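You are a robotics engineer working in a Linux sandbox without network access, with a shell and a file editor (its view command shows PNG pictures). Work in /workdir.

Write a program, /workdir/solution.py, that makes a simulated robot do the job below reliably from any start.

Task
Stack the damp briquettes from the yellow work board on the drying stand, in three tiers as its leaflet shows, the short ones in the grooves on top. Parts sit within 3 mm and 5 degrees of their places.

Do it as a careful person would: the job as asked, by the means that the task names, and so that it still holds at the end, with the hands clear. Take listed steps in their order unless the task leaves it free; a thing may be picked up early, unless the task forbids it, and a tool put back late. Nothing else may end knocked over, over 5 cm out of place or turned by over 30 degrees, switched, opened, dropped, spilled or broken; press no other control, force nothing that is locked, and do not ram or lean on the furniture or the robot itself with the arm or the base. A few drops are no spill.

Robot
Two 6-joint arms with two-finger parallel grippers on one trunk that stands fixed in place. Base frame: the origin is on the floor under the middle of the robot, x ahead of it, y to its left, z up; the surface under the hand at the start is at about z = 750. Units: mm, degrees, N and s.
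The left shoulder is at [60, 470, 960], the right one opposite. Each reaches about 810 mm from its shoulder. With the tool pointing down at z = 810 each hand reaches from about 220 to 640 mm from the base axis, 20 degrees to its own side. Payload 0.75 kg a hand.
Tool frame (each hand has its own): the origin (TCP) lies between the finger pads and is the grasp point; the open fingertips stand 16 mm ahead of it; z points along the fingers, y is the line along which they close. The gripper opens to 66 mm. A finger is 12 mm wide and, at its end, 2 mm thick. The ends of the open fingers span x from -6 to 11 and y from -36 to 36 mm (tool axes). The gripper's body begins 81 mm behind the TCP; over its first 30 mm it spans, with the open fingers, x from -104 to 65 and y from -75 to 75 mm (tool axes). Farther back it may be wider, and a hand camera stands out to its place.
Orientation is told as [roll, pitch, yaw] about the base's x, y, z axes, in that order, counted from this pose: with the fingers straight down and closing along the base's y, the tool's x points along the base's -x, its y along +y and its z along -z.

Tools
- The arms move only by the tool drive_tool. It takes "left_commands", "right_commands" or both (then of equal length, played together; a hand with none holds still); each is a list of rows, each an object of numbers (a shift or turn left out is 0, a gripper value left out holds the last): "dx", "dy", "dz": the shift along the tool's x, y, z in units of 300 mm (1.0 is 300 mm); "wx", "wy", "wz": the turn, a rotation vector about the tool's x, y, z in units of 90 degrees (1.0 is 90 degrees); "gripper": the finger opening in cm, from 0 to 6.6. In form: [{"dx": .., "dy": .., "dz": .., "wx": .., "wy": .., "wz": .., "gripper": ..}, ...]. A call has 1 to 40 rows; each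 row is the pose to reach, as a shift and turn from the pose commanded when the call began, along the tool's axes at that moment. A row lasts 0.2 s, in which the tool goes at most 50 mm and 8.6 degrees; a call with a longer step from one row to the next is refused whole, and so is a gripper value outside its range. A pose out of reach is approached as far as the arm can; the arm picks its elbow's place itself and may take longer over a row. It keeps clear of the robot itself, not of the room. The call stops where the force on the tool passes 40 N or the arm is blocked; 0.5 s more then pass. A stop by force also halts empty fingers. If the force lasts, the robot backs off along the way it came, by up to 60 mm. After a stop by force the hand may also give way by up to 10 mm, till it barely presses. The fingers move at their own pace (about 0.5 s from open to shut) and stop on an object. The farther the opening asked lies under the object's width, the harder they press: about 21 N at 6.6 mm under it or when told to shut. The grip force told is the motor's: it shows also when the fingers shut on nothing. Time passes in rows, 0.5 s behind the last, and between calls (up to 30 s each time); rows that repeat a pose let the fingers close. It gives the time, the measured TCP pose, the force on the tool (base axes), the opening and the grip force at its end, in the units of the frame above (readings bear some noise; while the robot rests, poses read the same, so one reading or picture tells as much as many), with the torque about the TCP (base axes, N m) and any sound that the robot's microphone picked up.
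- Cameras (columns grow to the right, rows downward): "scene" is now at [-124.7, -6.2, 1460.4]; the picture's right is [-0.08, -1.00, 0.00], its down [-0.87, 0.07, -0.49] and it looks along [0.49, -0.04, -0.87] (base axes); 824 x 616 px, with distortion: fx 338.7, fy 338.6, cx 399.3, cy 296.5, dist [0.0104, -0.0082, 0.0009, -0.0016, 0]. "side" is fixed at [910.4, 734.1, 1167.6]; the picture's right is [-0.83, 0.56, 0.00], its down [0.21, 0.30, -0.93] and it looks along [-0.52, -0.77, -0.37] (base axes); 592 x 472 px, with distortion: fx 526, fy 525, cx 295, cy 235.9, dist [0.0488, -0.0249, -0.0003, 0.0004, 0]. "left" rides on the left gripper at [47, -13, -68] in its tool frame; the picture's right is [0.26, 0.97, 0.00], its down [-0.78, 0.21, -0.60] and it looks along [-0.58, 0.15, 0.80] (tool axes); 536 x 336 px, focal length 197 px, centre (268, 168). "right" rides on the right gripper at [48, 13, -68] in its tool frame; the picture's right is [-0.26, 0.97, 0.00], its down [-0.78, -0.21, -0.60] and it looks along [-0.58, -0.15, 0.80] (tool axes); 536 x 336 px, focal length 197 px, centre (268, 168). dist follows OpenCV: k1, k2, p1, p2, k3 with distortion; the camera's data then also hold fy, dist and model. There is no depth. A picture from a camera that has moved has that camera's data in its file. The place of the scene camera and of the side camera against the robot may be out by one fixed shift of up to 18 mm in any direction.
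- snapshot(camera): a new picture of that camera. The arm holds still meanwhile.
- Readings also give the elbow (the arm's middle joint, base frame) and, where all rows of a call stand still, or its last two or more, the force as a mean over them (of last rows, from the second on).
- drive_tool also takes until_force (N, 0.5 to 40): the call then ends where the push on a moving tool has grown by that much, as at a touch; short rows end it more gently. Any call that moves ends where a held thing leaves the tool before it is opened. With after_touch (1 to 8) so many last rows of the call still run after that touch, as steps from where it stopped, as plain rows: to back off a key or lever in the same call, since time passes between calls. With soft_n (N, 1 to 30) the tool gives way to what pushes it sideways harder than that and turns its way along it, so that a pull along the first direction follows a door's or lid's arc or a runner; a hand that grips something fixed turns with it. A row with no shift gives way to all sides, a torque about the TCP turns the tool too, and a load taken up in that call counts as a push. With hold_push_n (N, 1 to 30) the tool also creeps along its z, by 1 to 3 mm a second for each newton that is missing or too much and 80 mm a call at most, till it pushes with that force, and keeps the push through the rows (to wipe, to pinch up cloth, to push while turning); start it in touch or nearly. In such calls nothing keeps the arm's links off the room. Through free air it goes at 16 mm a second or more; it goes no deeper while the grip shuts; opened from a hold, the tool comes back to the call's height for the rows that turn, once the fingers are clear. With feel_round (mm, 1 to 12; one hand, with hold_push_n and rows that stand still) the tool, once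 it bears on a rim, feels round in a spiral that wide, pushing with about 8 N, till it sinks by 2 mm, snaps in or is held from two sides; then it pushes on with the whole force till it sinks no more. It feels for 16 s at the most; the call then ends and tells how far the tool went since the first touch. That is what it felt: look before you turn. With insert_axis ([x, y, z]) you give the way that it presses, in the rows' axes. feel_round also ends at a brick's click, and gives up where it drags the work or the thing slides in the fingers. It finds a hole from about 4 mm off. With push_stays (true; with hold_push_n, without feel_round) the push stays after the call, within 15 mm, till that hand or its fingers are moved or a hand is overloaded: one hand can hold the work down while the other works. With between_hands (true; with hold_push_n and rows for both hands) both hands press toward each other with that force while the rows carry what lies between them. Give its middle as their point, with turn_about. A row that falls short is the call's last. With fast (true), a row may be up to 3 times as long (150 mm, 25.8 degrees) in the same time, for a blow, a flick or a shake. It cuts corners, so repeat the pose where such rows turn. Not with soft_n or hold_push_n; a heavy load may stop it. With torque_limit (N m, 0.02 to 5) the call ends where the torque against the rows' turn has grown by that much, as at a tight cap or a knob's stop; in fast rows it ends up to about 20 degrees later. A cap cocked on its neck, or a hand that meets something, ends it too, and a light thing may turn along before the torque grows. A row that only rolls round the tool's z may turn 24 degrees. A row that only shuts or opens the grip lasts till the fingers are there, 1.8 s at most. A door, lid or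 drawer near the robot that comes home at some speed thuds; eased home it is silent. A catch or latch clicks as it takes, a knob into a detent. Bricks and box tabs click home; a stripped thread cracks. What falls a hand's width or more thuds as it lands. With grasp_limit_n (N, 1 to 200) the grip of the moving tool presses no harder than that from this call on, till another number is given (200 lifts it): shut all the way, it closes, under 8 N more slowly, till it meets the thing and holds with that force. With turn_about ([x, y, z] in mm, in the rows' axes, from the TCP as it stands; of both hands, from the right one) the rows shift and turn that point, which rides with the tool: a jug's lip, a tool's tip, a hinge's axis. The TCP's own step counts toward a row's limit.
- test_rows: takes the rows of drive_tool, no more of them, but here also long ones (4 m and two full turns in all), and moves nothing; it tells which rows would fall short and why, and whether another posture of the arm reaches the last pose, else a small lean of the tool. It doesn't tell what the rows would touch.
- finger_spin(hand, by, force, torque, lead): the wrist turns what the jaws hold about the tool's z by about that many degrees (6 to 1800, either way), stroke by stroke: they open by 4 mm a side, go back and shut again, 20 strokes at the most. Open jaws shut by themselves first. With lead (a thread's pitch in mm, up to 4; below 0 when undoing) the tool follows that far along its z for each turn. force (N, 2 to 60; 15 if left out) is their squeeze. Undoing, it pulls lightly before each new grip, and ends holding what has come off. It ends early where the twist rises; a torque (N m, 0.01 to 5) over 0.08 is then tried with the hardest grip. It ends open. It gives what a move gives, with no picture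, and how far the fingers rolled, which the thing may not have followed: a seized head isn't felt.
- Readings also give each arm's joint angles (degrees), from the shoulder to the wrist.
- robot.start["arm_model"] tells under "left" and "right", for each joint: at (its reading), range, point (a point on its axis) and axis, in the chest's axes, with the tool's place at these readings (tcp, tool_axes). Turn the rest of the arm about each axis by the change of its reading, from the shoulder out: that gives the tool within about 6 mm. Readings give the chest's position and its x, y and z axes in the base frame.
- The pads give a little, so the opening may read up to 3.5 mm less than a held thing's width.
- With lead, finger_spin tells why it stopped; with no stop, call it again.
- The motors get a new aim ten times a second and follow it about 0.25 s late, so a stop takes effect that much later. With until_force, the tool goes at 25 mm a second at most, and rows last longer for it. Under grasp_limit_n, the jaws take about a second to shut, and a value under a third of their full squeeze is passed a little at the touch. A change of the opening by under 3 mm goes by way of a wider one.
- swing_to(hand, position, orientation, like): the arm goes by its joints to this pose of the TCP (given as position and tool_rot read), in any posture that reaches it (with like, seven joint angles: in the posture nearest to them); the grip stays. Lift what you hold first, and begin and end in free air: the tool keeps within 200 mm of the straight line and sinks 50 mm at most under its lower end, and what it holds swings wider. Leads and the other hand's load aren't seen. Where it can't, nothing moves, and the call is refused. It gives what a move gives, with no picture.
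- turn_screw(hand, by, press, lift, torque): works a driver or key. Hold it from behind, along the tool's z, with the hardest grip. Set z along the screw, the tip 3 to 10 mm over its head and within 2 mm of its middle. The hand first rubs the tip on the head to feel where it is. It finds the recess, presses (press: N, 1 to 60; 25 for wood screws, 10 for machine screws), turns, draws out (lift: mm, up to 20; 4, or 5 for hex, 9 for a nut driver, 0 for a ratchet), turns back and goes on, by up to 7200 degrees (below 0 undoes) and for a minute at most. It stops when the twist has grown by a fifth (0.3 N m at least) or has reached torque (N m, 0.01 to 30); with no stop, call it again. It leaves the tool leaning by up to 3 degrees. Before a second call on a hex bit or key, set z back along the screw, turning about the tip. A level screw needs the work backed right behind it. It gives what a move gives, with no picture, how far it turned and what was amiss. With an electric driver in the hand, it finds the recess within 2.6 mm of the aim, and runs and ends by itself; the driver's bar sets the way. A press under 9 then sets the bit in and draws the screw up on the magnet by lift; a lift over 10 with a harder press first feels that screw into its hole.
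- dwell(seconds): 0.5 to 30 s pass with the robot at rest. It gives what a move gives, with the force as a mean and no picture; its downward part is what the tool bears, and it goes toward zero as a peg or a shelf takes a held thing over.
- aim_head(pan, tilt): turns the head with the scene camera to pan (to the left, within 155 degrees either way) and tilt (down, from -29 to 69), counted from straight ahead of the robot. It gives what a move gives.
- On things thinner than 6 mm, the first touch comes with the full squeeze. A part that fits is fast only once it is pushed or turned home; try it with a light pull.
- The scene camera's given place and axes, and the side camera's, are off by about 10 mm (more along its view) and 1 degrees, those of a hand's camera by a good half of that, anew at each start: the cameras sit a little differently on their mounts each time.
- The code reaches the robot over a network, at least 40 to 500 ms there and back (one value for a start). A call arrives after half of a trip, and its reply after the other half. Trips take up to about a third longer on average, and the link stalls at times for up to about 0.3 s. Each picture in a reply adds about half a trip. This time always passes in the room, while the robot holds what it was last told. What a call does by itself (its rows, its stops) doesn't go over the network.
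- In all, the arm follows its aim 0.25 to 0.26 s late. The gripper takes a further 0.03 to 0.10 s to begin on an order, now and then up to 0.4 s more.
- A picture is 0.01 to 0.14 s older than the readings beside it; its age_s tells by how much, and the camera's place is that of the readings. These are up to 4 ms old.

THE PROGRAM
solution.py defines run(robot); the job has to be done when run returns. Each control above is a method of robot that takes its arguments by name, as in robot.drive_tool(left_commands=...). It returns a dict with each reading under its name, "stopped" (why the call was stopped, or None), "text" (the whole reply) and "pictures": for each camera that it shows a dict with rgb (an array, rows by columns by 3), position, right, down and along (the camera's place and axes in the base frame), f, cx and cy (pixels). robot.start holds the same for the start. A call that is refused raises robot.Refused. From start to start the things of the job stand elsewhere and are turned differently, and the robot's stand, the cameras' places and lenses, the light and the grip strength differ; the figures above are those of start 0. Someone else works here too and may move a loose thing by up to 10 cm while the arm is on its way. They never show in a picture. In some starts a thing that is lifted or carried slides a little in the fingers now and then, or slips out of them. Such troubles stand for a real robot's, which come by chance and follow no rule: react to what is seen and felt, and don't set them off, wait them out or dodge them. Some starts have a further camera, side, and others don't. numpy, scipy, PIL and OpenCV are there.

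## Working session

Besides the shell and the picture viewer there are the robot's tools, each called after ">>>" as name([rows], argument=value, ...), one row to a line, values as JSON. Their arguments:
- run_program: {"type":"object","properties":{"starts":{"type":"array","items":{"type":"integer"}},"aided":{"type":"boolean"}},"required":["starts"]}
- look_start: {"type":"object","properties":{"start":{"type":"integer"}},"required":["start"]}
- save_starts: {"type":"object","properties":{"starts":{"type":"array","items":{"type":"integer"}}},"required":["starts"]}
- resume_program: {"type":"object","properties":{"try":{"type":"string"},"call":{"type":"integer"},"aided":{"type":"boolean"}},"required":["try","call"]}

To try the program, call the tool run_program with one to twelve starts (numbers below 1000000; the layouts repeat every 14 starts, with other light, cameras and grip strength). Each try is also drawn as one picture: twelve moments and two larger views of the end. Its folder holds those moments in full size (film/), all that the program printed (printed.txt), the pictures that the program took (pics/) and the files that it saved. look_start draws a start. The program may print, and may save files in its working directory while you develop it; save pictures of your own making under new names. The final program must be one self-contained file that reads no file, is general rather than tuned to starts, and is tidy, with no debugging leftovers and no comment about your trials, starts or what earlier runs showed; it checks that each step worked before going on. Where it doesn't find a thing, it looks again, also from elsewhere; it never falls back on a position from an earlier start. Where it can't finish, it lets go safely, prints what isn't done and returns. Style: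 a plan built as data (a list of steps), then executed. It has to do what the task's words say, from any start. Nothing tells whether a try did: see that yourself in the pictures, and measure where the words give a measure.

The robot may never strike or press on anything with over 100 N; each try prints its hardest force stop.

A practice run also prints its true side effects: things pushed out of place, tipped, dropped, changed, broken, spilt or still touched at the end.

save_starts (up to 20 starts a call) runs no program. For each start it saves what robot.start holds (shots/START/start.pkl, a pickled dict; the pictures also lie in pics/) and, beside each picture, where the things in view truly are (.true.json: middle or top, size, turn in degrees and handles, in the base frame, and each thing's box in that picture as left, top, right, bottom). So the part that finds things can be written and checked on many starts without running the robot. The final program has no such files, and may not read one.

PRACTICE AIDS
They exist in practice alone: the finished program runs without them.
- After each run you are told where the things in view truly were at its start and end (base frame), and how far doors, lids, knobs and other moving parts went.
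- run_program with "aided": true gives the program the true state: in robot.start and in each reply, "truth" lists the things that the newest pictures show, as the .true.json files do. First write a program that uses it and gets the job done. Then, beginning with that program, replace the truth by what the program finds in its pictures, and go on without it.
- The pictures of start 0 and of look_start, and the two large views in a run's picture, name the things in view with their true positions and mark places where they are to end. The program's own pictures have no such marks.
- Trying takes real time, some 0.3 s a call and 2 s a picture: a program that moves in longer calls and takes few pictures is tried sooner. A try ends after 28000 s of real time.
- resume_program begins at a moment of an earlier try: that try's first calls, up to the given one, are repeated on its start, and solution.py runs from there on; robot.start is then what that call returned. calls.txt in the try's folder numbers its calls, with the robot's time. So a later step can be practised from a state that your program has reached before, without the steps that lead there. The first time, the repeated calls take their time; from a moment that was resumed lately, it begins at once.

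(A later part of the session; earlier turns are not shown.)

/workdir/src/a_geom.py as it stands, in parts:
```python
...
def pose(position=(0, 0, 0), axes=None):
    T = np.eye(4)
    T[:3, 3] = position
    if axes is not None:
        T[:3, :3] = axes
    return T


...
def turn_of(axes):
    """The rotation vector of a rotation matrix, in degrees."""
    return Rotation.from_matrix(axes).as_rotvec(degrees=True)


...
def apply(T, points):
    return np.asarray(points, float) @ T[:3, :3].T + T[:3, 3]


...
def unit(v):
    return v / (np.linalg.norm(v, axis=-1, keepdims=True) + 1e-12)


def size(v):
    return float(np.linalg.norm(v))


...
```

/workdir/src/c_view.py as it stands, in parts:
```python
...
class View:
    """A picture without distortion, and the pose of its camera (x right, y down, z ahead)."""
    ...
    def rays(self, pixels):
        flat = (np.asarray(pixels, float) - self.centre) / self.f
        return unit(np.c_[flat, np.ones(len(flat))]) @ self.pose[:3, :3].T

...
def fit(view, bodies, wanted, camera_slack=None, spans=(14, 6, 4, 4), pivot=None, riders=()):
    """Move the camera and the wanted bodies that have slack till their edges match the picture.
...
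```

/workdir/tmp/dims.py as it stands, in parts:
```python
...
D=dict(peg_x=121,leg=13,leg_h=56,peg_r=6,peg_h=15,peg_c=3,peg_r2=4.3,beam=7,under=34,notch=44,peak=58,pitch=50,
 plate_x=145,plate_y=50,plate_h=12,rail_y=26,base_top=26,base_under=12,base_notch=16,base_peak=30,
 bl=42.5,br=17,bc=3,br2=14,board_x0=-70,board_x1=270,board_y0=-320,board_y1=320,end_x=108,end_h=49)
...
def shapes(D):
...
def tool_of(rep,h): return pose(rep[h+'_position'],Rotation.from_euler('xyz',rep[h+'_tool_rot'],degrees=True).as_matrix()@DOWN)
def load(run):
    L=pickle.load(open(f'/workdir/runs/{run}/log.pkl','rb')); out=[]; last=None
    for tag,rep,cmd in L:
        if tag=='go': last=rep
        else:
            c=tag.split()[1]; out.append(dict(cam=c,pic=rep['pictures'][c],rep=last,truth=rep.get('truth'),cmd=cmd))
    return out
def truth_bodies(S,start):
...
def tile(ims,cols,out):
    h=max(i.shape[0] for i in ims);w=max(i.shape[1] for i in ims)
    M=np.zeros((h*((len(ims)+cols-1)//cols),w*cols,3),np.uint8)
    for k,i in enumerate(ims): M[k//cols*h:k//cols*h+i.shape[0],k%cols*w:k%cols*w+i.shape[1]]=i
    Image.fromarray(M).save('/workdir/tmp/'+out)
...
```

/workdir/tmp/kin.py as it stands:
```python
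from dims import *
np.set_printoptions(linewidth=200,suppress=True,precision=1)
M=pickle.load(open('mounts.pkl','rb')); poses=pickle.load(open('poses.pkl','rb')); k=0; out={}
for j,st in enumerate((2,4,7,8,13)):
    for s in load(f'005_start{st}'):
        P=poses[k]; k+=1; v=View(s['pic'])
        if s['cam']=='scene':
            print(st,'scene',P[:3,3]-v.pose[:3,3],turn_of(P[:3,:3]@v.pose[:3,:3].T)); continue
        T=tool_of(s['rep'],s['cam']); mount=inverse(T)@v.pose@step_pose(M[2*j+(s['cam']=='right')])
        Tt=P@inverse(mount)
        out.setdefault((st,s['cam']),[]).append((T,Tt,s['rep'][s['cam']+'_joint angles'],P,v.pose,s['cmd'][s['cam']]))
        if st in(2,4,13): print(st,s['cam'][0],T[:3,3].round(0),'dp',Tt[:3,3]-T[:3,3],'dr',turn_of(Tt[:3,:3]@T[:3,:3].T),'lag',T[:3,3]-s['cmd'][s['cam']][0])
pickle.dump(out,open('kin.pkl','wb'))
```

```bash
cd /workdir/tmp; cat > obs.py <<'E'
from dims import *
D.update(pickle.load(open('D.pkl','rb'))); S=shapes(D)
d=pickle.load(open('../shots/13/start.pkl','rb')); B=truth_bodies(S,13); B[0].pose[0,3]+=4
v=View(d['pictures']['side']); W=[b for b in B if b.shape.name in('rail','long','stand','board')]
print(fit(v,B,W,np.array([10,10,10,1,1,1.]),spans=(25,14,6,4)))
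s=load('005_start13')[0]; u=View(s['pic']); print(fit(u,B,W,np.array([10,10,10,1,1,1.]),spans=(25,14,6,4)))
pickle.dump((v,u),open('two.pkl','wb'))
def grid(v,crop,k):
    im=cv2.resize(np.clip(v.rgb,0,255).astype(np.uint8),None,fx=k,fy=k,interpolation=cv2.INTER_CUBIC)
    for x in range(0,900,50):
        for y in range(0,700,50):
            p=(int((x+.5)*k),int((y+.5)*k)); cv2.drawMarker(im,p,(0,255,0),cv2.MARKER_CROSS,8); cv2.putText(im,f'{x},{y}',(p[0]+2,p[1]-3),0,.33,(0,255,255))
    return im[int(crop[1]*k):int(crop[3]*k),int(crop[0]*k):int(crop[2]*k)]
tile([grid(v,(0,30,592,472),1.5),grid(u,(110,110,780,420),1.5)],2,'m1.png')
E
python3 obs.py
```

```text
(array([ 9.29940072, -1.7399591 ,  3.76294025,  0.07090476, -0.39193001,
        0.18497642]), array([1.80505652, 1.95415171, 1.67455357, 0.12830646, 0.12032739,
       0.13661719]))
(array([ 0.7154852 ,  2.77266043,  4.99873035,  0.47090325,  0.12127943,
       -0.09286679]), array([5.53753296, 4.96233035, 2.19404329, 0.33316347, 0.35064765,
       0.14018417]))
```

View /workdir/tmp/m1.png

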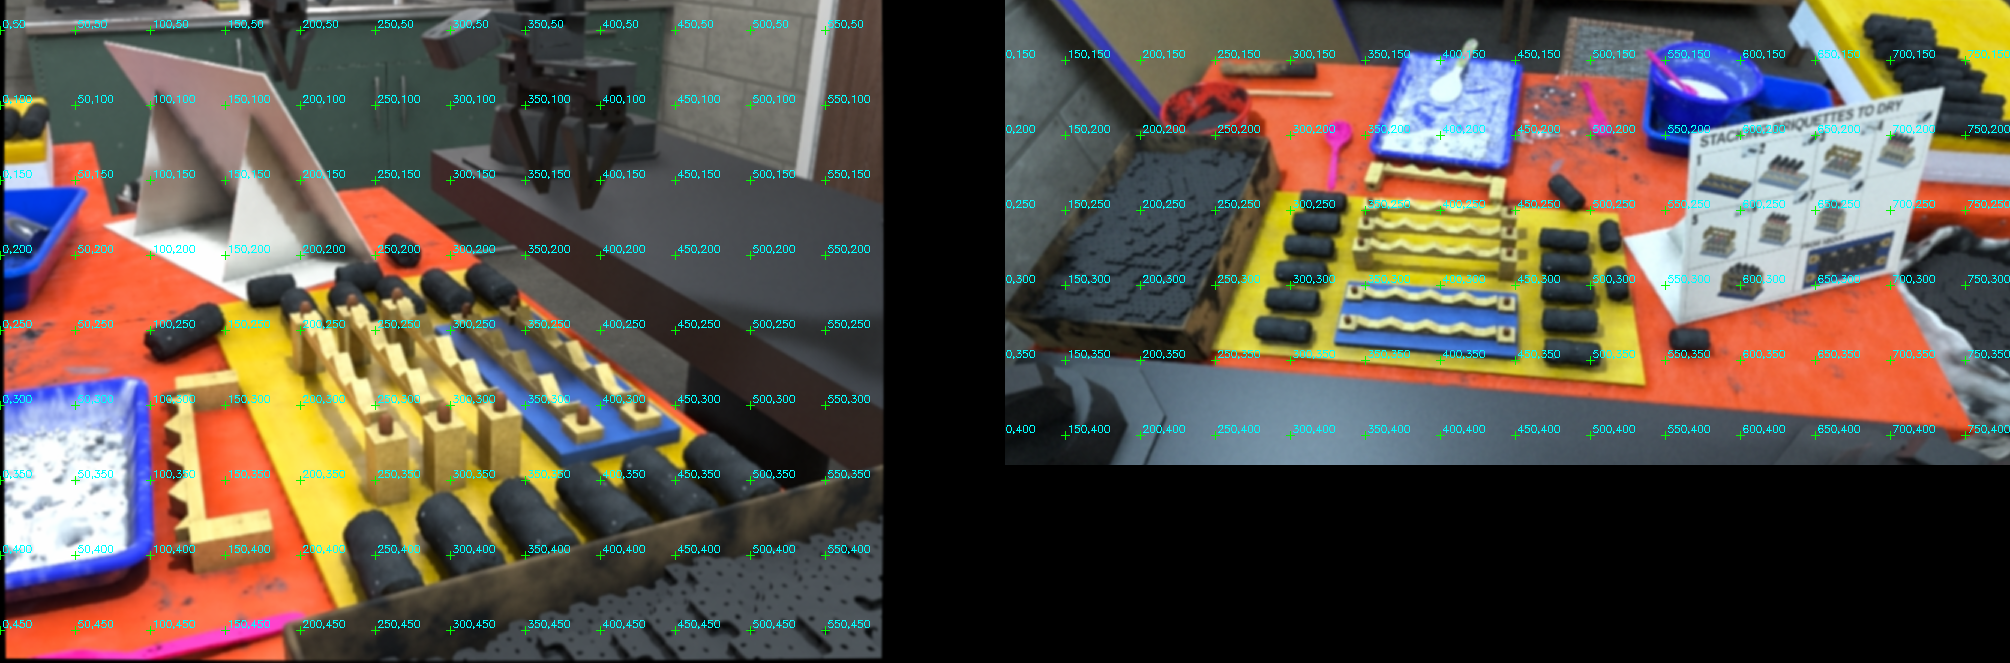

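```bash
cd /workdir/tmp; cat > obs2.py <<'E'
from dims import *
np.set_printoptions(suppress=True,precision=0)
v,u=pickle.load(open('two.pkl','rb'))
def L(x,y): return (x/1.5-.5,y/1.5+30-.5)
def R(x,y): return ((x-1005)/1.5+110-.5,y/1.5+110-.5)
def tri(a,b):
    d1=v.rays([L(*a)])[0]; d2=u.rays([R(*b)])[0]; o1=v.pose[:3,3]; o2=u.pose[:3,3]
    t=np.linalg.lstsq(np.c_[d1,-d2],o2-o1,rcond=None)[0]; p=o1+t[0]*d1;q=o2+t[1]*d2
    return (p+q)/2-(319,59,0),round(size(p-q))
def onz(b,z):
    d=u.rays([R(*b)])[0]; o=u.pose[:3,3]; return o+d*(z-o[2])/d[2]-(319,59,0)
print('leaf top left',tri((266,73),(1690,132)),'top right',tri((104,42),(1943,87)))
print('leaf foot l',onz((1678,325),750),'r',onz((1897,272),750),'back l',onz((1624,238),750))
print('box far right top',tri((286,625),(1264,141)),'bottom far',onz((1279,185),750),'bottom near',onz((1205,360),750))
print('box near top',onz((1185,330),850))
print('tray near left',tri((150,570),(1372,163)),'right',tri((150,382),(1518,169)))
print('platform corner',tri((432,152),(1990,428)), onz((1010,352),850),onz((1960,425),850))
E
python3 obs2.py
```

```text
leaf top left (array([ 175., -344., 1018.]), 0) top right (array([ 320., -745., 1016.]), 0)
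leaf foot l [  35. -401.  750.] r [ 179. -803.  750.] back l [ 216. -338.  750.]
box far right top (array([320., 338., 843.]), 10) bottom far [296. 329. 750.] bottom near [-94. 338. 750.]
box near top [-99. 327. 850.]
tray near left (array([376., 152., 758.]), 12) right (array([ 354., -139.,  771.]), 12)
platform corner (array([-152., -709.,  832.]), 28) [-153.  547.  850.] [-146. -671.  850.]
```

```bash
cd /workdir
cd src; cat > d_arm.py <<'E'
# ---------------------------------------------------------------- the arms


class Linkage:
    """One arm's kinematics: waist, shoulder, elbow and a three-joint wrist."""

    def __init__(self, start, hand):
        model = start["arm_model"][hand]
        chest = pose(start["chest position"], np.array(start["chest axes"], float).T)
        real = [i for i, axis in enumerate(model["axis"]) if any(axis)]
        self.points = apply(chest, np.array(model["point"])[real])
        self.axes = unit(np.array(model["axis"])[real] @ chest[:3, :3].T)
        self.home, self.range = np.array(model["at"])[real], np.array(model["range"])[real]
        tool_axes = Rotation.from_matrix(np.array(model["tool_axes"]).T).as_matrix()
        self.tool = chest @ pose(model["tcp"], tool_axes)
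        self.shoulder, elbow, wrist = self.points[[1, 2, 4]]
        self.upper, self.fore = size(elbow - self.shoulder), size(wrist - elbow)
        self.hand = size(self.tool[:3, 3] - wrist)

    def forward(self, joints):
        """The tool's pose, and how it steps (base axes) for each degree of each joint."""
        T, points, axes = np.eye(4), [], []
        turns = Rotation.from_rotvec(self.axes * (joints - self.home)[:, None], degrees=True).as_matrix()
        for point, axis, R in zip(self.points, self.axes, turns):
            points.append(apply(T, point))
            axes.append(T[:3, :3] @ axis)
            T = T @ pose(point - R @ point, R)
        T, axes = T @ self.tool, np.array(axes)
        return T, np.c_[np.radians(np.cross(axes, T[:3, 3] - np.array(points))), axes].T

    def solve(self, T, joints=None):
        """The joint angles for a pose, starting from given ones."""
        joints = np.array(self.home if joints is None else joints, float)
        for _ in range(40):
            now, rates = self.forward(joints)
            error = np.r_[T[:3, 3] - now[:3, 3], turn_of(T[:3, :3] @ now[:3, :3].T)]
            if np.abs(error).max() < 0.005:
                break
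            change = np.linalg.solve(rates.T @ rates + 1e-4 * np.eye(6), rates.T @ error)
            joints += change * min(1, 20 / np.abs(change).max())
        return joints
E
cd ../tmp; cat > fr.py <<'E'
from dims import *
exec(open('/workdir/src/d_arm.py').read())
np.set_printoptions(linewidth=200,suppress=True,precision=2)
for run,st in (('003_start0',0),('005_start4',4),('005_start13',13)):
    d=pickle.load(open(f'../shots/{st}/start.pkl','rb')); L=pickle.load(open(f'../runs/{run}/log.pkl','rb'))
    for h in('left',) if st==0 else ('left','right'):
        K=Linkage(d,h); prev=K.home.copy(); pc=None
        for tag,rep,cmd in L:
            if tag!='go' or (pc is not None and np.allclose(pc,pose(*cmd[h]))): continue
            pc=pose(*cmd[h]); j=np.delete(rep[h+'_joint angles'],2)
            qm=K.solve(tool_of(rep,h),j); qc=K.solve(pc,j)
            if st!=13: print(st,h[0],'move',(qm-prev).round(0),'lag',qm-qc,'read-ik',np.abs(j-qm).max().round(2)); prev=qm
print(K.upper,K.fore,K.hand)
E
python3 fr.py
```

```text
0 l move [-38. -30.  26.   0.   3. -37.] lag [-0.39  0.49 -0.32  0.46  0.03 -0.41] read-ik 0.05
0 l move [ 39.  35. -24.  -0. -11.  39.] lag [ 0.11 -0.28  0.18  0.12 -0.06 -0.22] read-ik 0.13
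0 l move [ -0.   4.   6.   0. -11.   0.] lag [ 0.06 -0.67 -0.36  0.15  0.51 -0.1 ] read-ik 0.04
0 l move [ -8.  -6.  20.  -0. -12.  -8.] lag [ 0.18  1.05 -0.68  0.09  0.12  0.13] read-ik 0.07
0 l move [ -0.  -0.   0.  -0.  -0. -90.] lag [ 0.05  0.7  -0.21  0.09  0.    0.29] read-ik 0.08
0 l move [  8.   5. -20.  -0.  15.   8.] lag [ 0.27 -0.71  1.   -0.09 -0.35  0.21] read-ik 0.09
0 l move [-11.  16. -28.   0.  12. -11.] lag [-0.27 -0.49  0.56  0.15 -0.2   0.01] read-ik 0.06
0 l move [-10. -11.  24.   0. -13. -10.] lag [-0.08  1.47 -0.96  0.31  0.5  -0.11] read-ik 0.07
0 l move [ 0. -0.  0.  0. -0. 90.] lag [-0.05  1.19 -0.51  0.4   0.27 -0.42] read-ik 0.08
4 l move [-83. -45.  36.   1.   9. -83.] lag [-1.33 -0.29  1.24  1.05 -0.51 -1.29] read-ik 0.1
4 l move [ 89.  58. -55.  -1.  -3.  89.] lag [ 0.04 -0.6   0.47 -0.1  -0.21 -0.36] read-ik 0.13
4 l move [ -3.  -2.  21.  -0. -18.  -2.] lag [ 0.06  1.46 -0.78 -0.14  0.67  0.4 ] read-ik 0.08
4 l move [  0.  10. -19.  11.  18.  -1.] lag [ 0.   -0.29 -0.09 -0.36  0.18  0.08] read-ik 0.08
4 l move [ -9. -18.  33. -11. -24. -98.] lag [ 0.14  1.03 -0.39  0.21  0.37  0.16] read-ik 0.07
4 l move [ -9.  22. -45.  -0.  22.  -8.] lag [-0.2   0.04 -0.54  0.17  0.39  0.19] read-ik 0.21
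4 l move [ -6. -21.  47.   0. -25.  -6.] lag [-0.04  0.99 -0.37  0.27  0.37 -0.06] read-ik 0.08
4 l move [-62. -48.  18.   1.  30.  27.] lag [-0.84  0.57  1.15  1.08 -0.49 -0.99] read-ik 0.09
4 r move [-0. -0.  0.  0. -0. -0.] lag [-0.04 -0.02  0.05  0.14 -0.04 -0.02] read-ik 0.07
4 r move [-0.  0. -0. -0.  0. -0.] lag [-0.01  0.48  0.21  0.07  0.16 -0.21] read-ik 0.06
4 r move [-91. -28.  29.   1.  -1. -90.] lag [-0.98  0.02  1.15  0.88  0.11 -0.76] read-ik 0.11
4 r move [ 90.  10. -10.  -1.  -1.  90.] lag [-0.06 -0.64  0.75  0.1   0.23 -0.15] read-ik 0.07
4 r move [  3.  55. -52.  -0.  -3.   3.] lag [-0.15  0.24 -0.53  0.02  0.43 -0.15] read-ik 0.06
4 r move [ -3.  -5.  29.  11. -33.  -8.] lag [ 0.06  1.59 -0.75 -0.42  0.6   0.52] read-ik 0.07
4 r move [ -0.   7. -12.  14.  11.  -1.] lag [ 0.28 -0.29  0.34 -0.57 -0.04  0.  ] read-ik 0.11
4 r move [ -1.  -2.   3. -25.   4. -85.] lag [-0.13  1.66 -0.77  0.29  0.44  0.1 ] read-ik 0.06
4 r move [ -9.  19. -43.  -0.  22.  -9.] lag [-0.13  0.9  -2.    0.17  0.84 -0.01] read-ik 0.26
4 r move [ -2. -20.  49.   0. -26.  -2.] lag [0.05 1.6  0.29 0.21 0.71 0.1 ] read-ik 0.06
305.8306394068456 299.9154214107704 199.7212807890035
```

```bash
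cd /workdir && ls -la . src tmp runs shots | head -150
```

```text
.:
total 40
drwxr-xr-x  8 agent agent 4096 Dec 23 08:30 .
drwxr-xr-x 22 root  root  4096 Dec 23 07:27 ..
drwxr-xr-x  2 agent agent 4096 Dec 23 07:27 pics
drwxr-xr-x 10 agent agent 4096 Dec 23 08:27 runs
drwxr-xr-x 16 agent agent 4096 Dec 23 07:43 shots
-rw-r--r--  1 agent agent 3417 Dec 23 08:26 solution.py
drwxr-xr-x  2 agent agent 4096 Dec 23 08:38 src
drwxr-xr-x  3 agent agent 4096 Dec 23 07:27 start0
drwxr-xr-x  2 agent agent 4096 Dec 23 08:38 tmp

runs:
total 40
drwxr-xr-x 10 agent agent 4096 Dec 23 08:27 .
drwxr-xr-x  8 agent agent 4096 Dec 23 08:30 ..
drwxr-xr-x  3 agent agent 4096 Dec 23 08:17 002_start9
drwxr-xr-x  4 agent agent 4096 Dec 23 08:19 003_start0
drwxr-xr-x  4 agent agent 4096 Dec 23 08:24 004_start0
drwxr-xr-x  4 agent agent 4096 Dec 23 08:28 005_start13
drwxr-xr-x  4 agent agent 4096 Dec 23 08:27 005_start2
drwxr-xr-x  4 agent agent 4096 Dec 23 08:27 005_start4
drwxr-xr-x  4 agent agent 4096 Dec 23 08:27 005_start7
drwxr-xr-x  4 agent agent 4096 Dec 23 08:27 005_start8

shots:
total 64
drwxr-xr-x 16 agent agent 4096 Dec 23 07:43 .
drwxr-xr-x  8 agent agent 4096 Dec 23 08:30 ..
drwxr-xr-x  3 agent agent 4096 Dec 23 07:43 0
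drwxr-xr-x  3 agent agent 4096 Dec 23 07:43 1
drwxr-xr-x  3 agent agent 4096 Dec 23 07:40 10
drwxr-xr-x  3 agent agent 4096 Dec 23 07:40 11
drwxr-xr-x  3 agent agent 4096 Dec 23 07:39 12
drwxr-xr-x  3 agent agent 4096 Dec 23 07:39 13
drwxr-xr-x  3 agent agent 4096 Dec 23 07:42 2
drwxr-xr-x  3 agent agent 4096 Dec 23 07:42 3
drwxr-xr-x  3 agent agent 4096 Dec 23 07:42 4
drwxr-xr-x  3 agent agent 4096 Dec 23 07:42 5
drwxr-xr-x  3 agent agent 4096 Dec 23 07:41 6
drwxr-xr-x  3 agent agent 4096 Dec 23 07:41 7
drwxr-xr-x  3 agent agent 4096 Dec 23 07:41 8
drwxr-xr-x  3 agent agent 4096 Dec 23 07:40 9

src:
total 32
drwxr-xr-x 2 agent agent  4096 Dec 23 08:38 .
drwxr-xr-x 8 agent agent  4096 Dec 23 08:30 ..
-rw-r--r-- 1 agent agent  5040 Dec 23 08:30 a_geom.py
-rw-r--r-- 1 agent agent 11412 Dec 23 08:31 c_view.py
-rw-r--r-- 1 agent agent  2170 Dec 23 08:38 d_arm.py

tmp:
total 12024
drwxr-xr-x 2 agent agent    4096 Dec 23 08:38 .
drwxr-xr-x 8 agent agent    4096 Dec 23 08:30 ..
-rw-r--r-- 1 agent agent    1004 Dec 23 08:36 D.pkl
-rw-r--r-- 1 agent agent    2174 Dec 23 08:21 base.py
-rw-r--r-- 1 agent agent    2992 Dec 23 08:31 cald.py
-rw-r--r-- 1 agent agent    2816 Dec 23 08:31 calf.py
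-rw-r--r-- 1 agent agent    5258 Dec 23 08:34 dims.py
-rw-r--r-- 1 agent agent     806 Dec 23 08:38 fr.py
-rw-r--r-- 1 agent agent   52957 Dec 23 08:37 kin.pkl
-rw-r--r-- 1 agent agent     860 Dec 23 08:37 kin.py
-rw-r--r-- 1 agent agent 1190830 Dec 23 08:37 m1.png
-rw-r--r-- 1 agent agent  717821 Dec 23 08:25 m2.png
-rw-r--r-- 1 agent agent  826286 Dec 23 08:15 m3.png
-rw-r--r-- 1 agent agent     493 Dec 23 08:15 mont.py
-rw-r--r-- 1 agent agent    1497 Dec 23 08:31 mounts.pkl
-rw-r--r-- 1 agent agent     969 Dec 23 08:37 obs.py
-rw-r--r-- 1 agent agent    1036 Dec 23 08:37 obs2.py
-rw-r--r-- 1 agent agent   10522 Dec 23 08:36 poses.pkl
-rw-r--r-- 1 agent agent     540 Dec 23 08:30 t1.py
-rw-r--r-- 1 agent agent 9445055 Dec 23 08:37 two.pkl
```

```bash
cd /workdir && cat src/a_geom.py src/c_view.py src/d_arm.py
```

```text
import itertools
from collections import namedtuple

import cv2
import numpy as np
from scipy.spatial.transform import Rotation

# ---------------------------------------------------------------- poses (4 x 4, mm)

X, Y, Z = np.eye(3)
DOWN = np.diag([-1.0, 1.0, -1.0])     # the tool's axes with the fingers straight down


def pose(position=(0, 0, 0), axes=None):
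    T = np.eye(4)
    T[:3, 3] = position
    if axes is not None:
        T[:3, :3] = axes
    return T


def turn(axis, degrees):
    return Rotation.from_rotvec(np.asarray(axis, float) * degrees, degrees=True).as_matrix()


def turn_of(axes):
    """The rotation vector of a rotation matrix, in degrees."""
    return Rotation.from_matrix(axes).as_rotvec(degrees=True)


def inverse(T):
    return pose(-T[:3, :3].T @ T[:3, 3], T[:3, :3].T)


def apply(T, points):
    return np.asarray(points, float) @ T[:3, :3].T + T[:3, 3]


def shifted(T, by):
    return pose(T[:3, 3] + by, T[:3, :3])


def step_pose(step):
    """The pose of a step: a shift in mm and a rotation vector in degrees."""
    return pose(step[:3], turn(step[3:], 1))


def step_of(T):
    return np.r_[T[:3, 3], turn_of(T[:3, :3])]


def unit(v):
    return v / (np.linalg.norm(v, axis=-1, keepdims=True) + 1e-12)


def size(v):
    return float(np.linalg.norm(v))


def heading(T):
    """The direction of a pose's x axis seen from above, in degrees."""
    return float(np.degrees(np.arctan2(T[1, 0], T[0, 0])))


# ---------------------------------------------------------------- shapes

NOTHING, WOOD, PEG, BLUE, COAL, YELLOW, ORANGE, FINGER = range(8)


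class Solid:
    """A convex piece, lofted through rings of corners, with points along its edges."""

    def __init__(self, rings, material, smooth=False, spacing=2.5):
        rings = np.asarray(rings, float)
        levels, n = rings.shape[:2]
        self.material, self.corners = material, rings.reshape(-1, 3)
        middle = self.corners.mean(0)

        def plane(face):
            centre = face.mean(0)
            normal = unit(np.cross(face - centre, np.roll(face, -1, 0) - centre).sum(0))
            normal *= np.sign(normal @ (centre - middle))
            return np.r_[normal, normal @ centre]

        caps = [plane(rings[0]), plane(rings[-1])]
        sides = [[plane(np.array([rings[k, i - 1], rings[k, i], rings[k + 1, i], rings[k + 1, i - 1]]))
                  for i in range(n)] for k in range(levels - 1)]
        self.planes = np.array(caps + sum(sides, []))
        bands = [[caps[0]] * n] + sides + [[caps[1]] * n]
        edges = [(rings[k, i - 1], rings[k, i], bands[k][i], bands[k + 1][i])
                 for k in range(levels) for i in range(n)]
        edges += [(rings[k, i], rings[k + 1, i], sides[k][i], sides[k][(i + 1) % n])
                  for k in range(levels - 1) for i in range(n)]
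        rows = []
        for a, b, left, right in edges:
            count = max(1, int(size(b - a) / spacing + 0.37))
            rows += [np.r_[a + (b - a) * (j + 0.5) / count, unit(b - a), left[:3], right[:3], smooth]
                     for j in range(count)]
        self.edges = np.array(rows)

    def hit(self, origin, rays):
        """How far along each ray the piece begins (inf for a miss), and on which face."""
        toward = rays @ self.planes[:, :3].T
        reach = (self.planes[:, 3] - self.planes[:, :3] @ origin) / np.where(toward == 0, 1e-12, toward)
        entries = np.where(toward < 0, reach, -np.inf)
        face, enter = entries.argmax(1), entries.max(1)
        leave = np.where(toward >= 0, reach, np.inf).min(1)
        return np.where((enter < leave) & (enter > 0), enter, np.inf), face

    def distance(self, points):
        """A lower bound of each point's distance from the piece, below zero inside it."""
        return (points @ self.planes[:, :3].T - self.planes[:, 3]).max(1)


def box(low, high, material, spacing=2.5):
    (a, b, c), (d, e, f) = low, high
    return Solid([[(a, b, z), (d, b, z), (d, e, z), (a, e, z)] for z in (c, f)], material, spacing=spacing)


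def lathe(profile, material, place, n):
    """A round piece about the z axis of place, from (height, radius) pairs."""
    angles = (np.arange(n) + 0.5) * 2 * np.pi / n
    rings = [apply(place, np.c_[r * np.cos(angles), r * np.sin(angles), np.full(n, z)]) for z, r in profile]
    return Solid(rings, material, smooth=True)


class Shape:
    def __init__(self, name, solids):
        self.name, self.solids = name, solids
        self.edges = np.vstack([s.edges for s in solids])
        self.corners = np.vstack([s.corners for s in solids])
        self.hull = box(self.corners.min(0) - 0.1, self.corners.max(0) + 0.1, NOTHING, spacing=1e4)


class Body:
    """A shape at a pose. Slack is how far a fit may move it: mm and degrees along its own axes."""

    def __init__(self, shape, place, slack=None):
        self.shape, self.pose, self.slack = shape, place, slack
        self.support, self.seen, self.spread = 0.0, 0, None

    @property
    def at(self):
        return self.pose[:3, 3]
# ---------------------------------------------------------------- pictures, and fitting shapes to them

TINT = np.array([(0, 0), (0.07, 0.16), (0.22, 0.11), (-0.11, -0.20), (-0.02, -0.01),
                 (0.09, 0.35), (0.40, 0.11), (0.02, 0.0)])      # each material's (r - g, g - b) / brightness


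def tint_of(rgb):
    total = rgb.sum(-1, keepdims=True) + 25
    return (rgb[..., :2] - rgb[..., 1:]) / total


class View:
    """A picture without distortion, and the pose of its camera (x right, y down, z ahead)."""

    def __init__(self, picture):
        rgb = np.asarray(picture["rgb"], np.float32)
        self.f = np.array([picture["f"], picture.get("fy", picture["f"])], float)
        self.centre = np.array([picture["cx"], picture["cy"]], float) - 0.5
        if picture.get("dist") is not None:
            K = np.array([[self.f[0], 0, self.centre[0]], [0, self.f[1], self.centre[1]], [0, 0, 1]])
            rgb = cv2.undistort(rgb, K, np.asarray(picture["dist"], float))
        self.rgb = cv2.GaussianBlur(rgb, (0, 0), 0.7)
        self.limits = np.array(rgb.shape[1::-1]) - 1
        axes = Rotation.from_matrix(np.array([picture[k] for k in ("right", "down", "along")]).T)
        self.pose = pose(picture["position"], axes.as_matrix())

    def project(self, points):
        local = apply(inverse(self.pose), points)
        return local[..., :2] / np.maximum(local[..., 2:], 1.0) * self.f + self.centre

    def rays(self, pixels):
        flat = (np.asarray(pixels, float) - self.centre) / self.f
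        return unit(np.c_[flat, np.ones(len(flat))]) @ self.pose[:3, :3].T

    def shows(self, pixels, border=0):
        return ((pixels >= border) & (pixels <= self.limits - border)).all(-1)

    def sample(self, image, pixels):
        pixels = pixels.astype(np.float32)
        return cv2.remap(image, pixels[..., 0], pixels[..., 1], cv2.INTER_LINEAR, borderMode=cv2.BORDER_REPLICATE)

    def cast(self, bodies, pixels):
        """What the bodies would show at these pixels: distance, material, face normal, body number."""
        rays, n = self.rays(pixels), len(pixels)
        distance, material = np.full(n, np.inf), np.zeros(n, int)
        normal, owner = np.zeros((n, 3)), np.full(n, -1)
        for number, body in enumerate(bodies):
            axes = body.pose[:3, :3]
            origin, local = (self.pose[:3, 3] - body.at) @ axes, rays @ axes
            hull = body.shape.hull
            near = np.arange(n)
            if hull.distance(origin[None])[0] > 0:
                near = np.flatnonzero(hull.hit(origin, local)[0] < distance)
            for solid in body.shape.solids if len(near) else ():
                reach, face = solid.hit(origin, local[near])
                first = reach < distance[near]
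                i = near[first]
                distance[i], material[i], owner[i] = reach[first], solid.material, number
                normal[i] = solid.planes[face[first], :3] @ axes.T
        return distance, material, normal, owner


Edges = namedtuple("Edges", "body row point pixel across sides")


def visible_edges(view, bodies, wanted, pitch=4):
    """Points on those edges of the wanted bodies that should show in the picture."""
    eye, found = view.pose[:3, 3], []
    for number, body in enumerate(bodies):
        if body not in wanted:
            continue
        edges = body.shape.edges
        sight = apply(inverse(body.pose), eye) - edges[:, :3]
        left, right = (sight * edges[:, 6:9]).sum(1) > 0, (sight * edges[:, 9:12]).sum(1) > 0
        rows = np.flatnonzero(np.where(edges[:, 12] > 0, left != right, left | right))
        points = apply(body.pose, edges[rows, :3])
        pixels = view.project(points)
        along = view.project(points + 0.5 * edges[rows, 3:6] @ body.pose[:3, :3].T) - pixels
        across = unit(along)[:, ::-1] * (1, -1)
        good = view.shows(pixels, 3) & ((points - eye) @ view.pose[:3, 2] > 15)
        slant = np.round(np.arctan2(along[:, 1], along[:, 0]) % np.pi / 0.8)
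        cells = np.round(pixels / pitch) @ (8.0, 8000.0) + slant
        keep = np.flatnonzero(good)[np.unique(cells[good], return_index=True)[1]]
        found.append((np.full(len(keep), number), rows[keep], points[keep], pixels[keep], across[keep]))
    number, rows, points, pixels, across = (np.concatenate(column) for column in zip(*found))
    probes = pixels[:, None] + across[:, None] * np.array([-2.5, -0.6, 0.6, 2.5])[:, None]
    distance, material, normal, owner = (a.reshape(len(pixels), 4, *a.shape[1:])
                                         for a in view.cast(bodies, probes.reshape(-1, 2)))
    own_distance = np.linalg.norm(points - eye, axis=1)[:, None]
    hidden = (distance < own_distance - 8 - own_distance / 50)[:, 1:3]
    own = ((owner == number[:, None])[:, 1:3] & ~hidden).any(1) & ~hidden.any(1)
    plain = (material[:, 0] == material[:, 1]) & (material[:, 2] == material[:, 3])
    sides = material[:, 1:3]
    crease = (sides == WOOD).all(1) & ((normal[:, 1] * normal[:, 2]).sum(1) < 0.9)
    of_finger = np.array([b.shape.solids[0].material == FINGER for b in bodies])[number]
    usable = np.where(of_finger, (sides == FINGER).any(1), ~np.isin(sides, (NOTHING, FINGER)).any(1))
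    keep = own & plain & usable & ((sides[:, 0] != sides[:, 1]) | crease)
    return Edges(number[keep], rows[keep], points[keep], pixels[keep], across[keep], sides[keep])


def edge_evidence(view, edges, span):
    """Across each edge point: how much each pixel looks like that edge, and where the edge then lies."""
    offsets = np.arange(-span - 3, span + 4)
    pixels = edges.pixel[:, None] + edges.across[:, None] * offsets[:, None]
    rgb = view.sample(view.rgb, pixels)
    tint, light = tint_of(rgb), np.log(rgb.sum(-1) + 30)

    def rise(a):
        return (a[:, 4:-2] + a[:, 5:-1] - a[:, 2:-4] - a[:, 1:-5]) / 2

    before, after = edges.sides.T
    expected = TINT[after] - TINT[before]
    strength = (rise(tint) * expected[:, None]).sum(-1) / ((expected ** 2).sum(1)[:, None] + 1e-9)
    middle = (tint[:, 5:-1] + tint[:, 1:-5] - (TINT[after] + TINT[before])[:, None]) / 2
    strength *= np.exp(-(middle ** 2).sum(-1) / (2 * 0.11 ** 2))
    crease, finger = before == after, (edges.sides == FINGER).any(1)
    strength[crease] = np.minimum(np.abs(rise(light))[crease] * 1.5, 0.35)
    if finger.any():
        first = (before == FINGER)[:, None]
        inner = np.where(first, rgb[:, :-6].max(-1), rgb[:, 6:].max(-1))
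        strength[finger] = (rise(light) * np.where(first, 0.9, -0.9) * np.clip((100 - inner) / 40, 0, 1))[finger]
    strength = np.tanh(np.maximum(strength, 0) * 1.5) * view.shows(pixels, 1)[:, 3:-3]

    contrast = rgb[:, 6:] - rgb[:, :-6]
    slopes = np.stack([((rgb[:, k + 1:rgb.shape[1] - 5 + k] - rgb[:, k:rgb.shape[1] - 6 + k]) * contrast).sum(-1)
                       for k in range(6)], -1)
    slopes = np.maximum(slopes, 0) ** 2 + 1e-6
    exact = offsets[3:-3] + slopes @ (np.arange(6) - 2.5) / slopes.sum(-1)
    return strength, exact


def pixel_rates(view, edges, frame):
    """How far each edge point moves across itself for each mm and degree of a step in that frame."""
    local = apply(inverse(view.pose), edges.point)
    lateral = edges.across * view.f / local[:, 2:]
    pull = np.c_[lateral, -(lateral * local[:, :2]).sum(1) / local[:, 2]] @ view.pose[:3, :3].T @ frame[:3, :3]
    return np.c_[pull, np.radians(np.cross(apply(inverse(frame), edges.point), pull))]


def best_guess(strength, rates, span, scatter, tries=1500):
    """The step, of many drawn at random, that lays the most edge points on edges."""
    rng, lines = np.random.default_rng(0), np.arange(len(rates))[:, None]
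    mean = np.zeros(len(scatter))
    for shrink, blur in ((1.0, max(3.0, span / 7)), (0.4, max(2.0, span / 14)), (0.15, 1.2)):
        wide = cv2.GaussianBlur(strength.astype(np.float32), (0, 1), blur)
        steps = mean + shrink * scatter * rng.standard_normal((tries, len(scatter)))
        steps[0] = mean
        index = np.round(rates @ steps.T).astype(int) + span
        score = (wide[lines, np.clip(index, 0, 2 * span)] * (np.abs(index - span) <= span)).mean(0)
        mean = steps[np.argmax(score * np.exp(-0.01 * ((steps / scatter) ** 2).sum(1)))]
    return mean


def fit(view, bodies, wanted, camera_slack=None, spans=(14, 6, 4, 4), pivot=None, riders=()):
    """Move the camera and the wanted bodies that have slack till their edges match the picture.

    The camera steps in the frame pivot, and the riders go with it. Each wanted body is told the share
    of its edge points that found an edge. Returns the camera's step and its standard deviations."""
    movers = [b for b in wanted if b.slack is not None]
    slack = np.concatenate([np.zeros(6) if camera_slack is None else camera_slack] + [b.slack for b in movers])
    slack = np.maximum(slack, 1e-4)
    total, spread = np.zeros(len(slack)), slack
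    pivot = view.pose if pivot is None else pivot
    for body in wanted:
        body.support, body.seen = 0.0, 0
    for span in spans:
        edges = visible_edges(view, bodies, wanted)
        if len(edges.body) < 6:
            break
        strength, exact = edge_evidence(view, edges, span)
        rides = np.isin(edges.body, [bodies.index(b) for b in riders])
        rates = [-pixel_rates(view, edges, pivot) * ~rides[:, None]]
        rates += [pixel_rates(view, edges, b.pose) * (edges.body == bodies.index(b))[:, None] for b in movers]
        rates, step = np.hstack(rates), np.zeros(len(slack))
        if span > 8:
            for block in range(0, len(slack), 6):
                part = slice(block, block + 6)
                rows = np.flatnonzero(np.abs(rates[:, part]) @ slack[part] > 0.3)
                if len(rows) > 5:
                    moved = np.round(rates[rows] @ step).astype(int)[:, None] + np.arange(2 * span + 1)
                    seen = np.take_along_axis(strength[rows], np.clip(moved, 0, 2 * span), 1)
                    step[part] = best_guess(seen, rates[rows, part], span, slack[part])
        offsets, lines = np.arange(-span, span + 1), np.arange(len(rates))
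        for width in (3.5, 2.5, 2.0, 1.5) if span > 4 else (2.0, 1.5, 1.2):
            predicted = rates @ step
            pick = (strength ** 2 * np.exp(-(offsets - predicted[:, None]) ** 2 / (8 * width ** 2))).argmax(1)
            wish, trust = exact[lines, pick], strength[lines, pick]
            weight = trust ** 2 / (1 + ((wish - predicted) / width) ** 2) ** 2 / 4
            normal = rates.T @ (rates * weight[:, None]) + np.diag(slack ** -2.0)
            step = np.linalg.solve(normal, rates.T @ (weight * wish) - total / slack ** 2)
        total, spread = total + step, np.sqrt(np.diag(np.linalg.inv(normal)))
        carried = pivot @ step_pose(step[:6]) @ inverse(pivot)
        view.pose, pivot = carried @ view.pose, carried @ pivot
        for body in riders:
            body.pose = carried @ body.pose
        for k, body in enumerate(movers, 1):
            body.pose, body.spread = body.pose @ step_pose(step[6 * k:6 * k + 6]), spread[6 * k:6 * k + 6]
        matched = (trust > 0.3) & (np.abs(wish - rates @ step) < 2)
        for body in wanted:
            own = (edges.body == bodies.index(body)) & (edges.sides[:, 0] != edges.sides[:, 1])
            body.seen = int(own.sum())
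            body.support = float(matched[own].mean()) if body.seen else 0.0
    return total[:6], spread[:6]
# ---------------------------------------------------------------- the arms


class Linkage:
    """One arm's kinematics: waist, shoulder, elbow and a three-joint wrist."""

    def __init__(self, start, hand):
        model = start["arm_model"][hand]
        chest = pose(start["chest position"], np.array(start["chest axes"], float).T)
        real = [i for i, axis in enumerate(model["axis"]) if any(axis)]
        self.points = apply(chest, np.array(model["point"])[real])
        self.axes = unit(np.array(model["axis"])[real] @ chest[:3, :3].T)
        self.home, self.range = np.array(model["at"])[real], np.array(model["range"])[real]
        tool_axes = Rotation.from_matrix(np.array(model["tool_axes"]).T).as_matrix()
        self.tool = chest @ pose(model["tcp"], tool_axes)
        self.shoulder, elbow, wrist = self.points[[1, 2, 4]]
        self.upper, self.fore = size(elbow - self.shoulder), size(wrist - elbow)
        self.hand = size(self.tool[:3, 3] - wrist)

    def forward(self, joints):
        """The tool's pose, and how it steps (base axes) for each degree of each joint."""
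        T, points, axes = np.eye(4), [], []
        turns = Rotation.from_rotvec(self.axes * (joints - self.home)[:, None], degrees=True).as_matrix()
        for point, axis, R in zip(self.points, self.axes, turns):
            points.append(apply(T, point))
            axes.append(T[:3, :3] @ axis)
            T = T @ pose(point - R @ point, R)
        T, axes = T @ self.tool, np.array(axes)
        return T, np.c_[np.radians(np.cross(axes, T[:3, 3] - np.array(points))), axes].T

    def solve(self, T, joints=None):
        """The joint angles for a pose, starting from given ones."""
        joints = np.array(self.home if joints is None else joints, float)
        for _ in range(40):
            now, rates = self.forward(joints)
            error = np.r_[T[:3, 3] - now[:3, 3], turn_of(T[:3, :3] @ now[:3, :3].T)]
            if np.abs(error).max() < 0.005:
                break
            change = np.linalg.solve(rates.T @ rates + 1e-4 * np.eye(6), rates.T @ error)
            joints += change * min(1, 20 / np.abs(change).max())
        return joints
```

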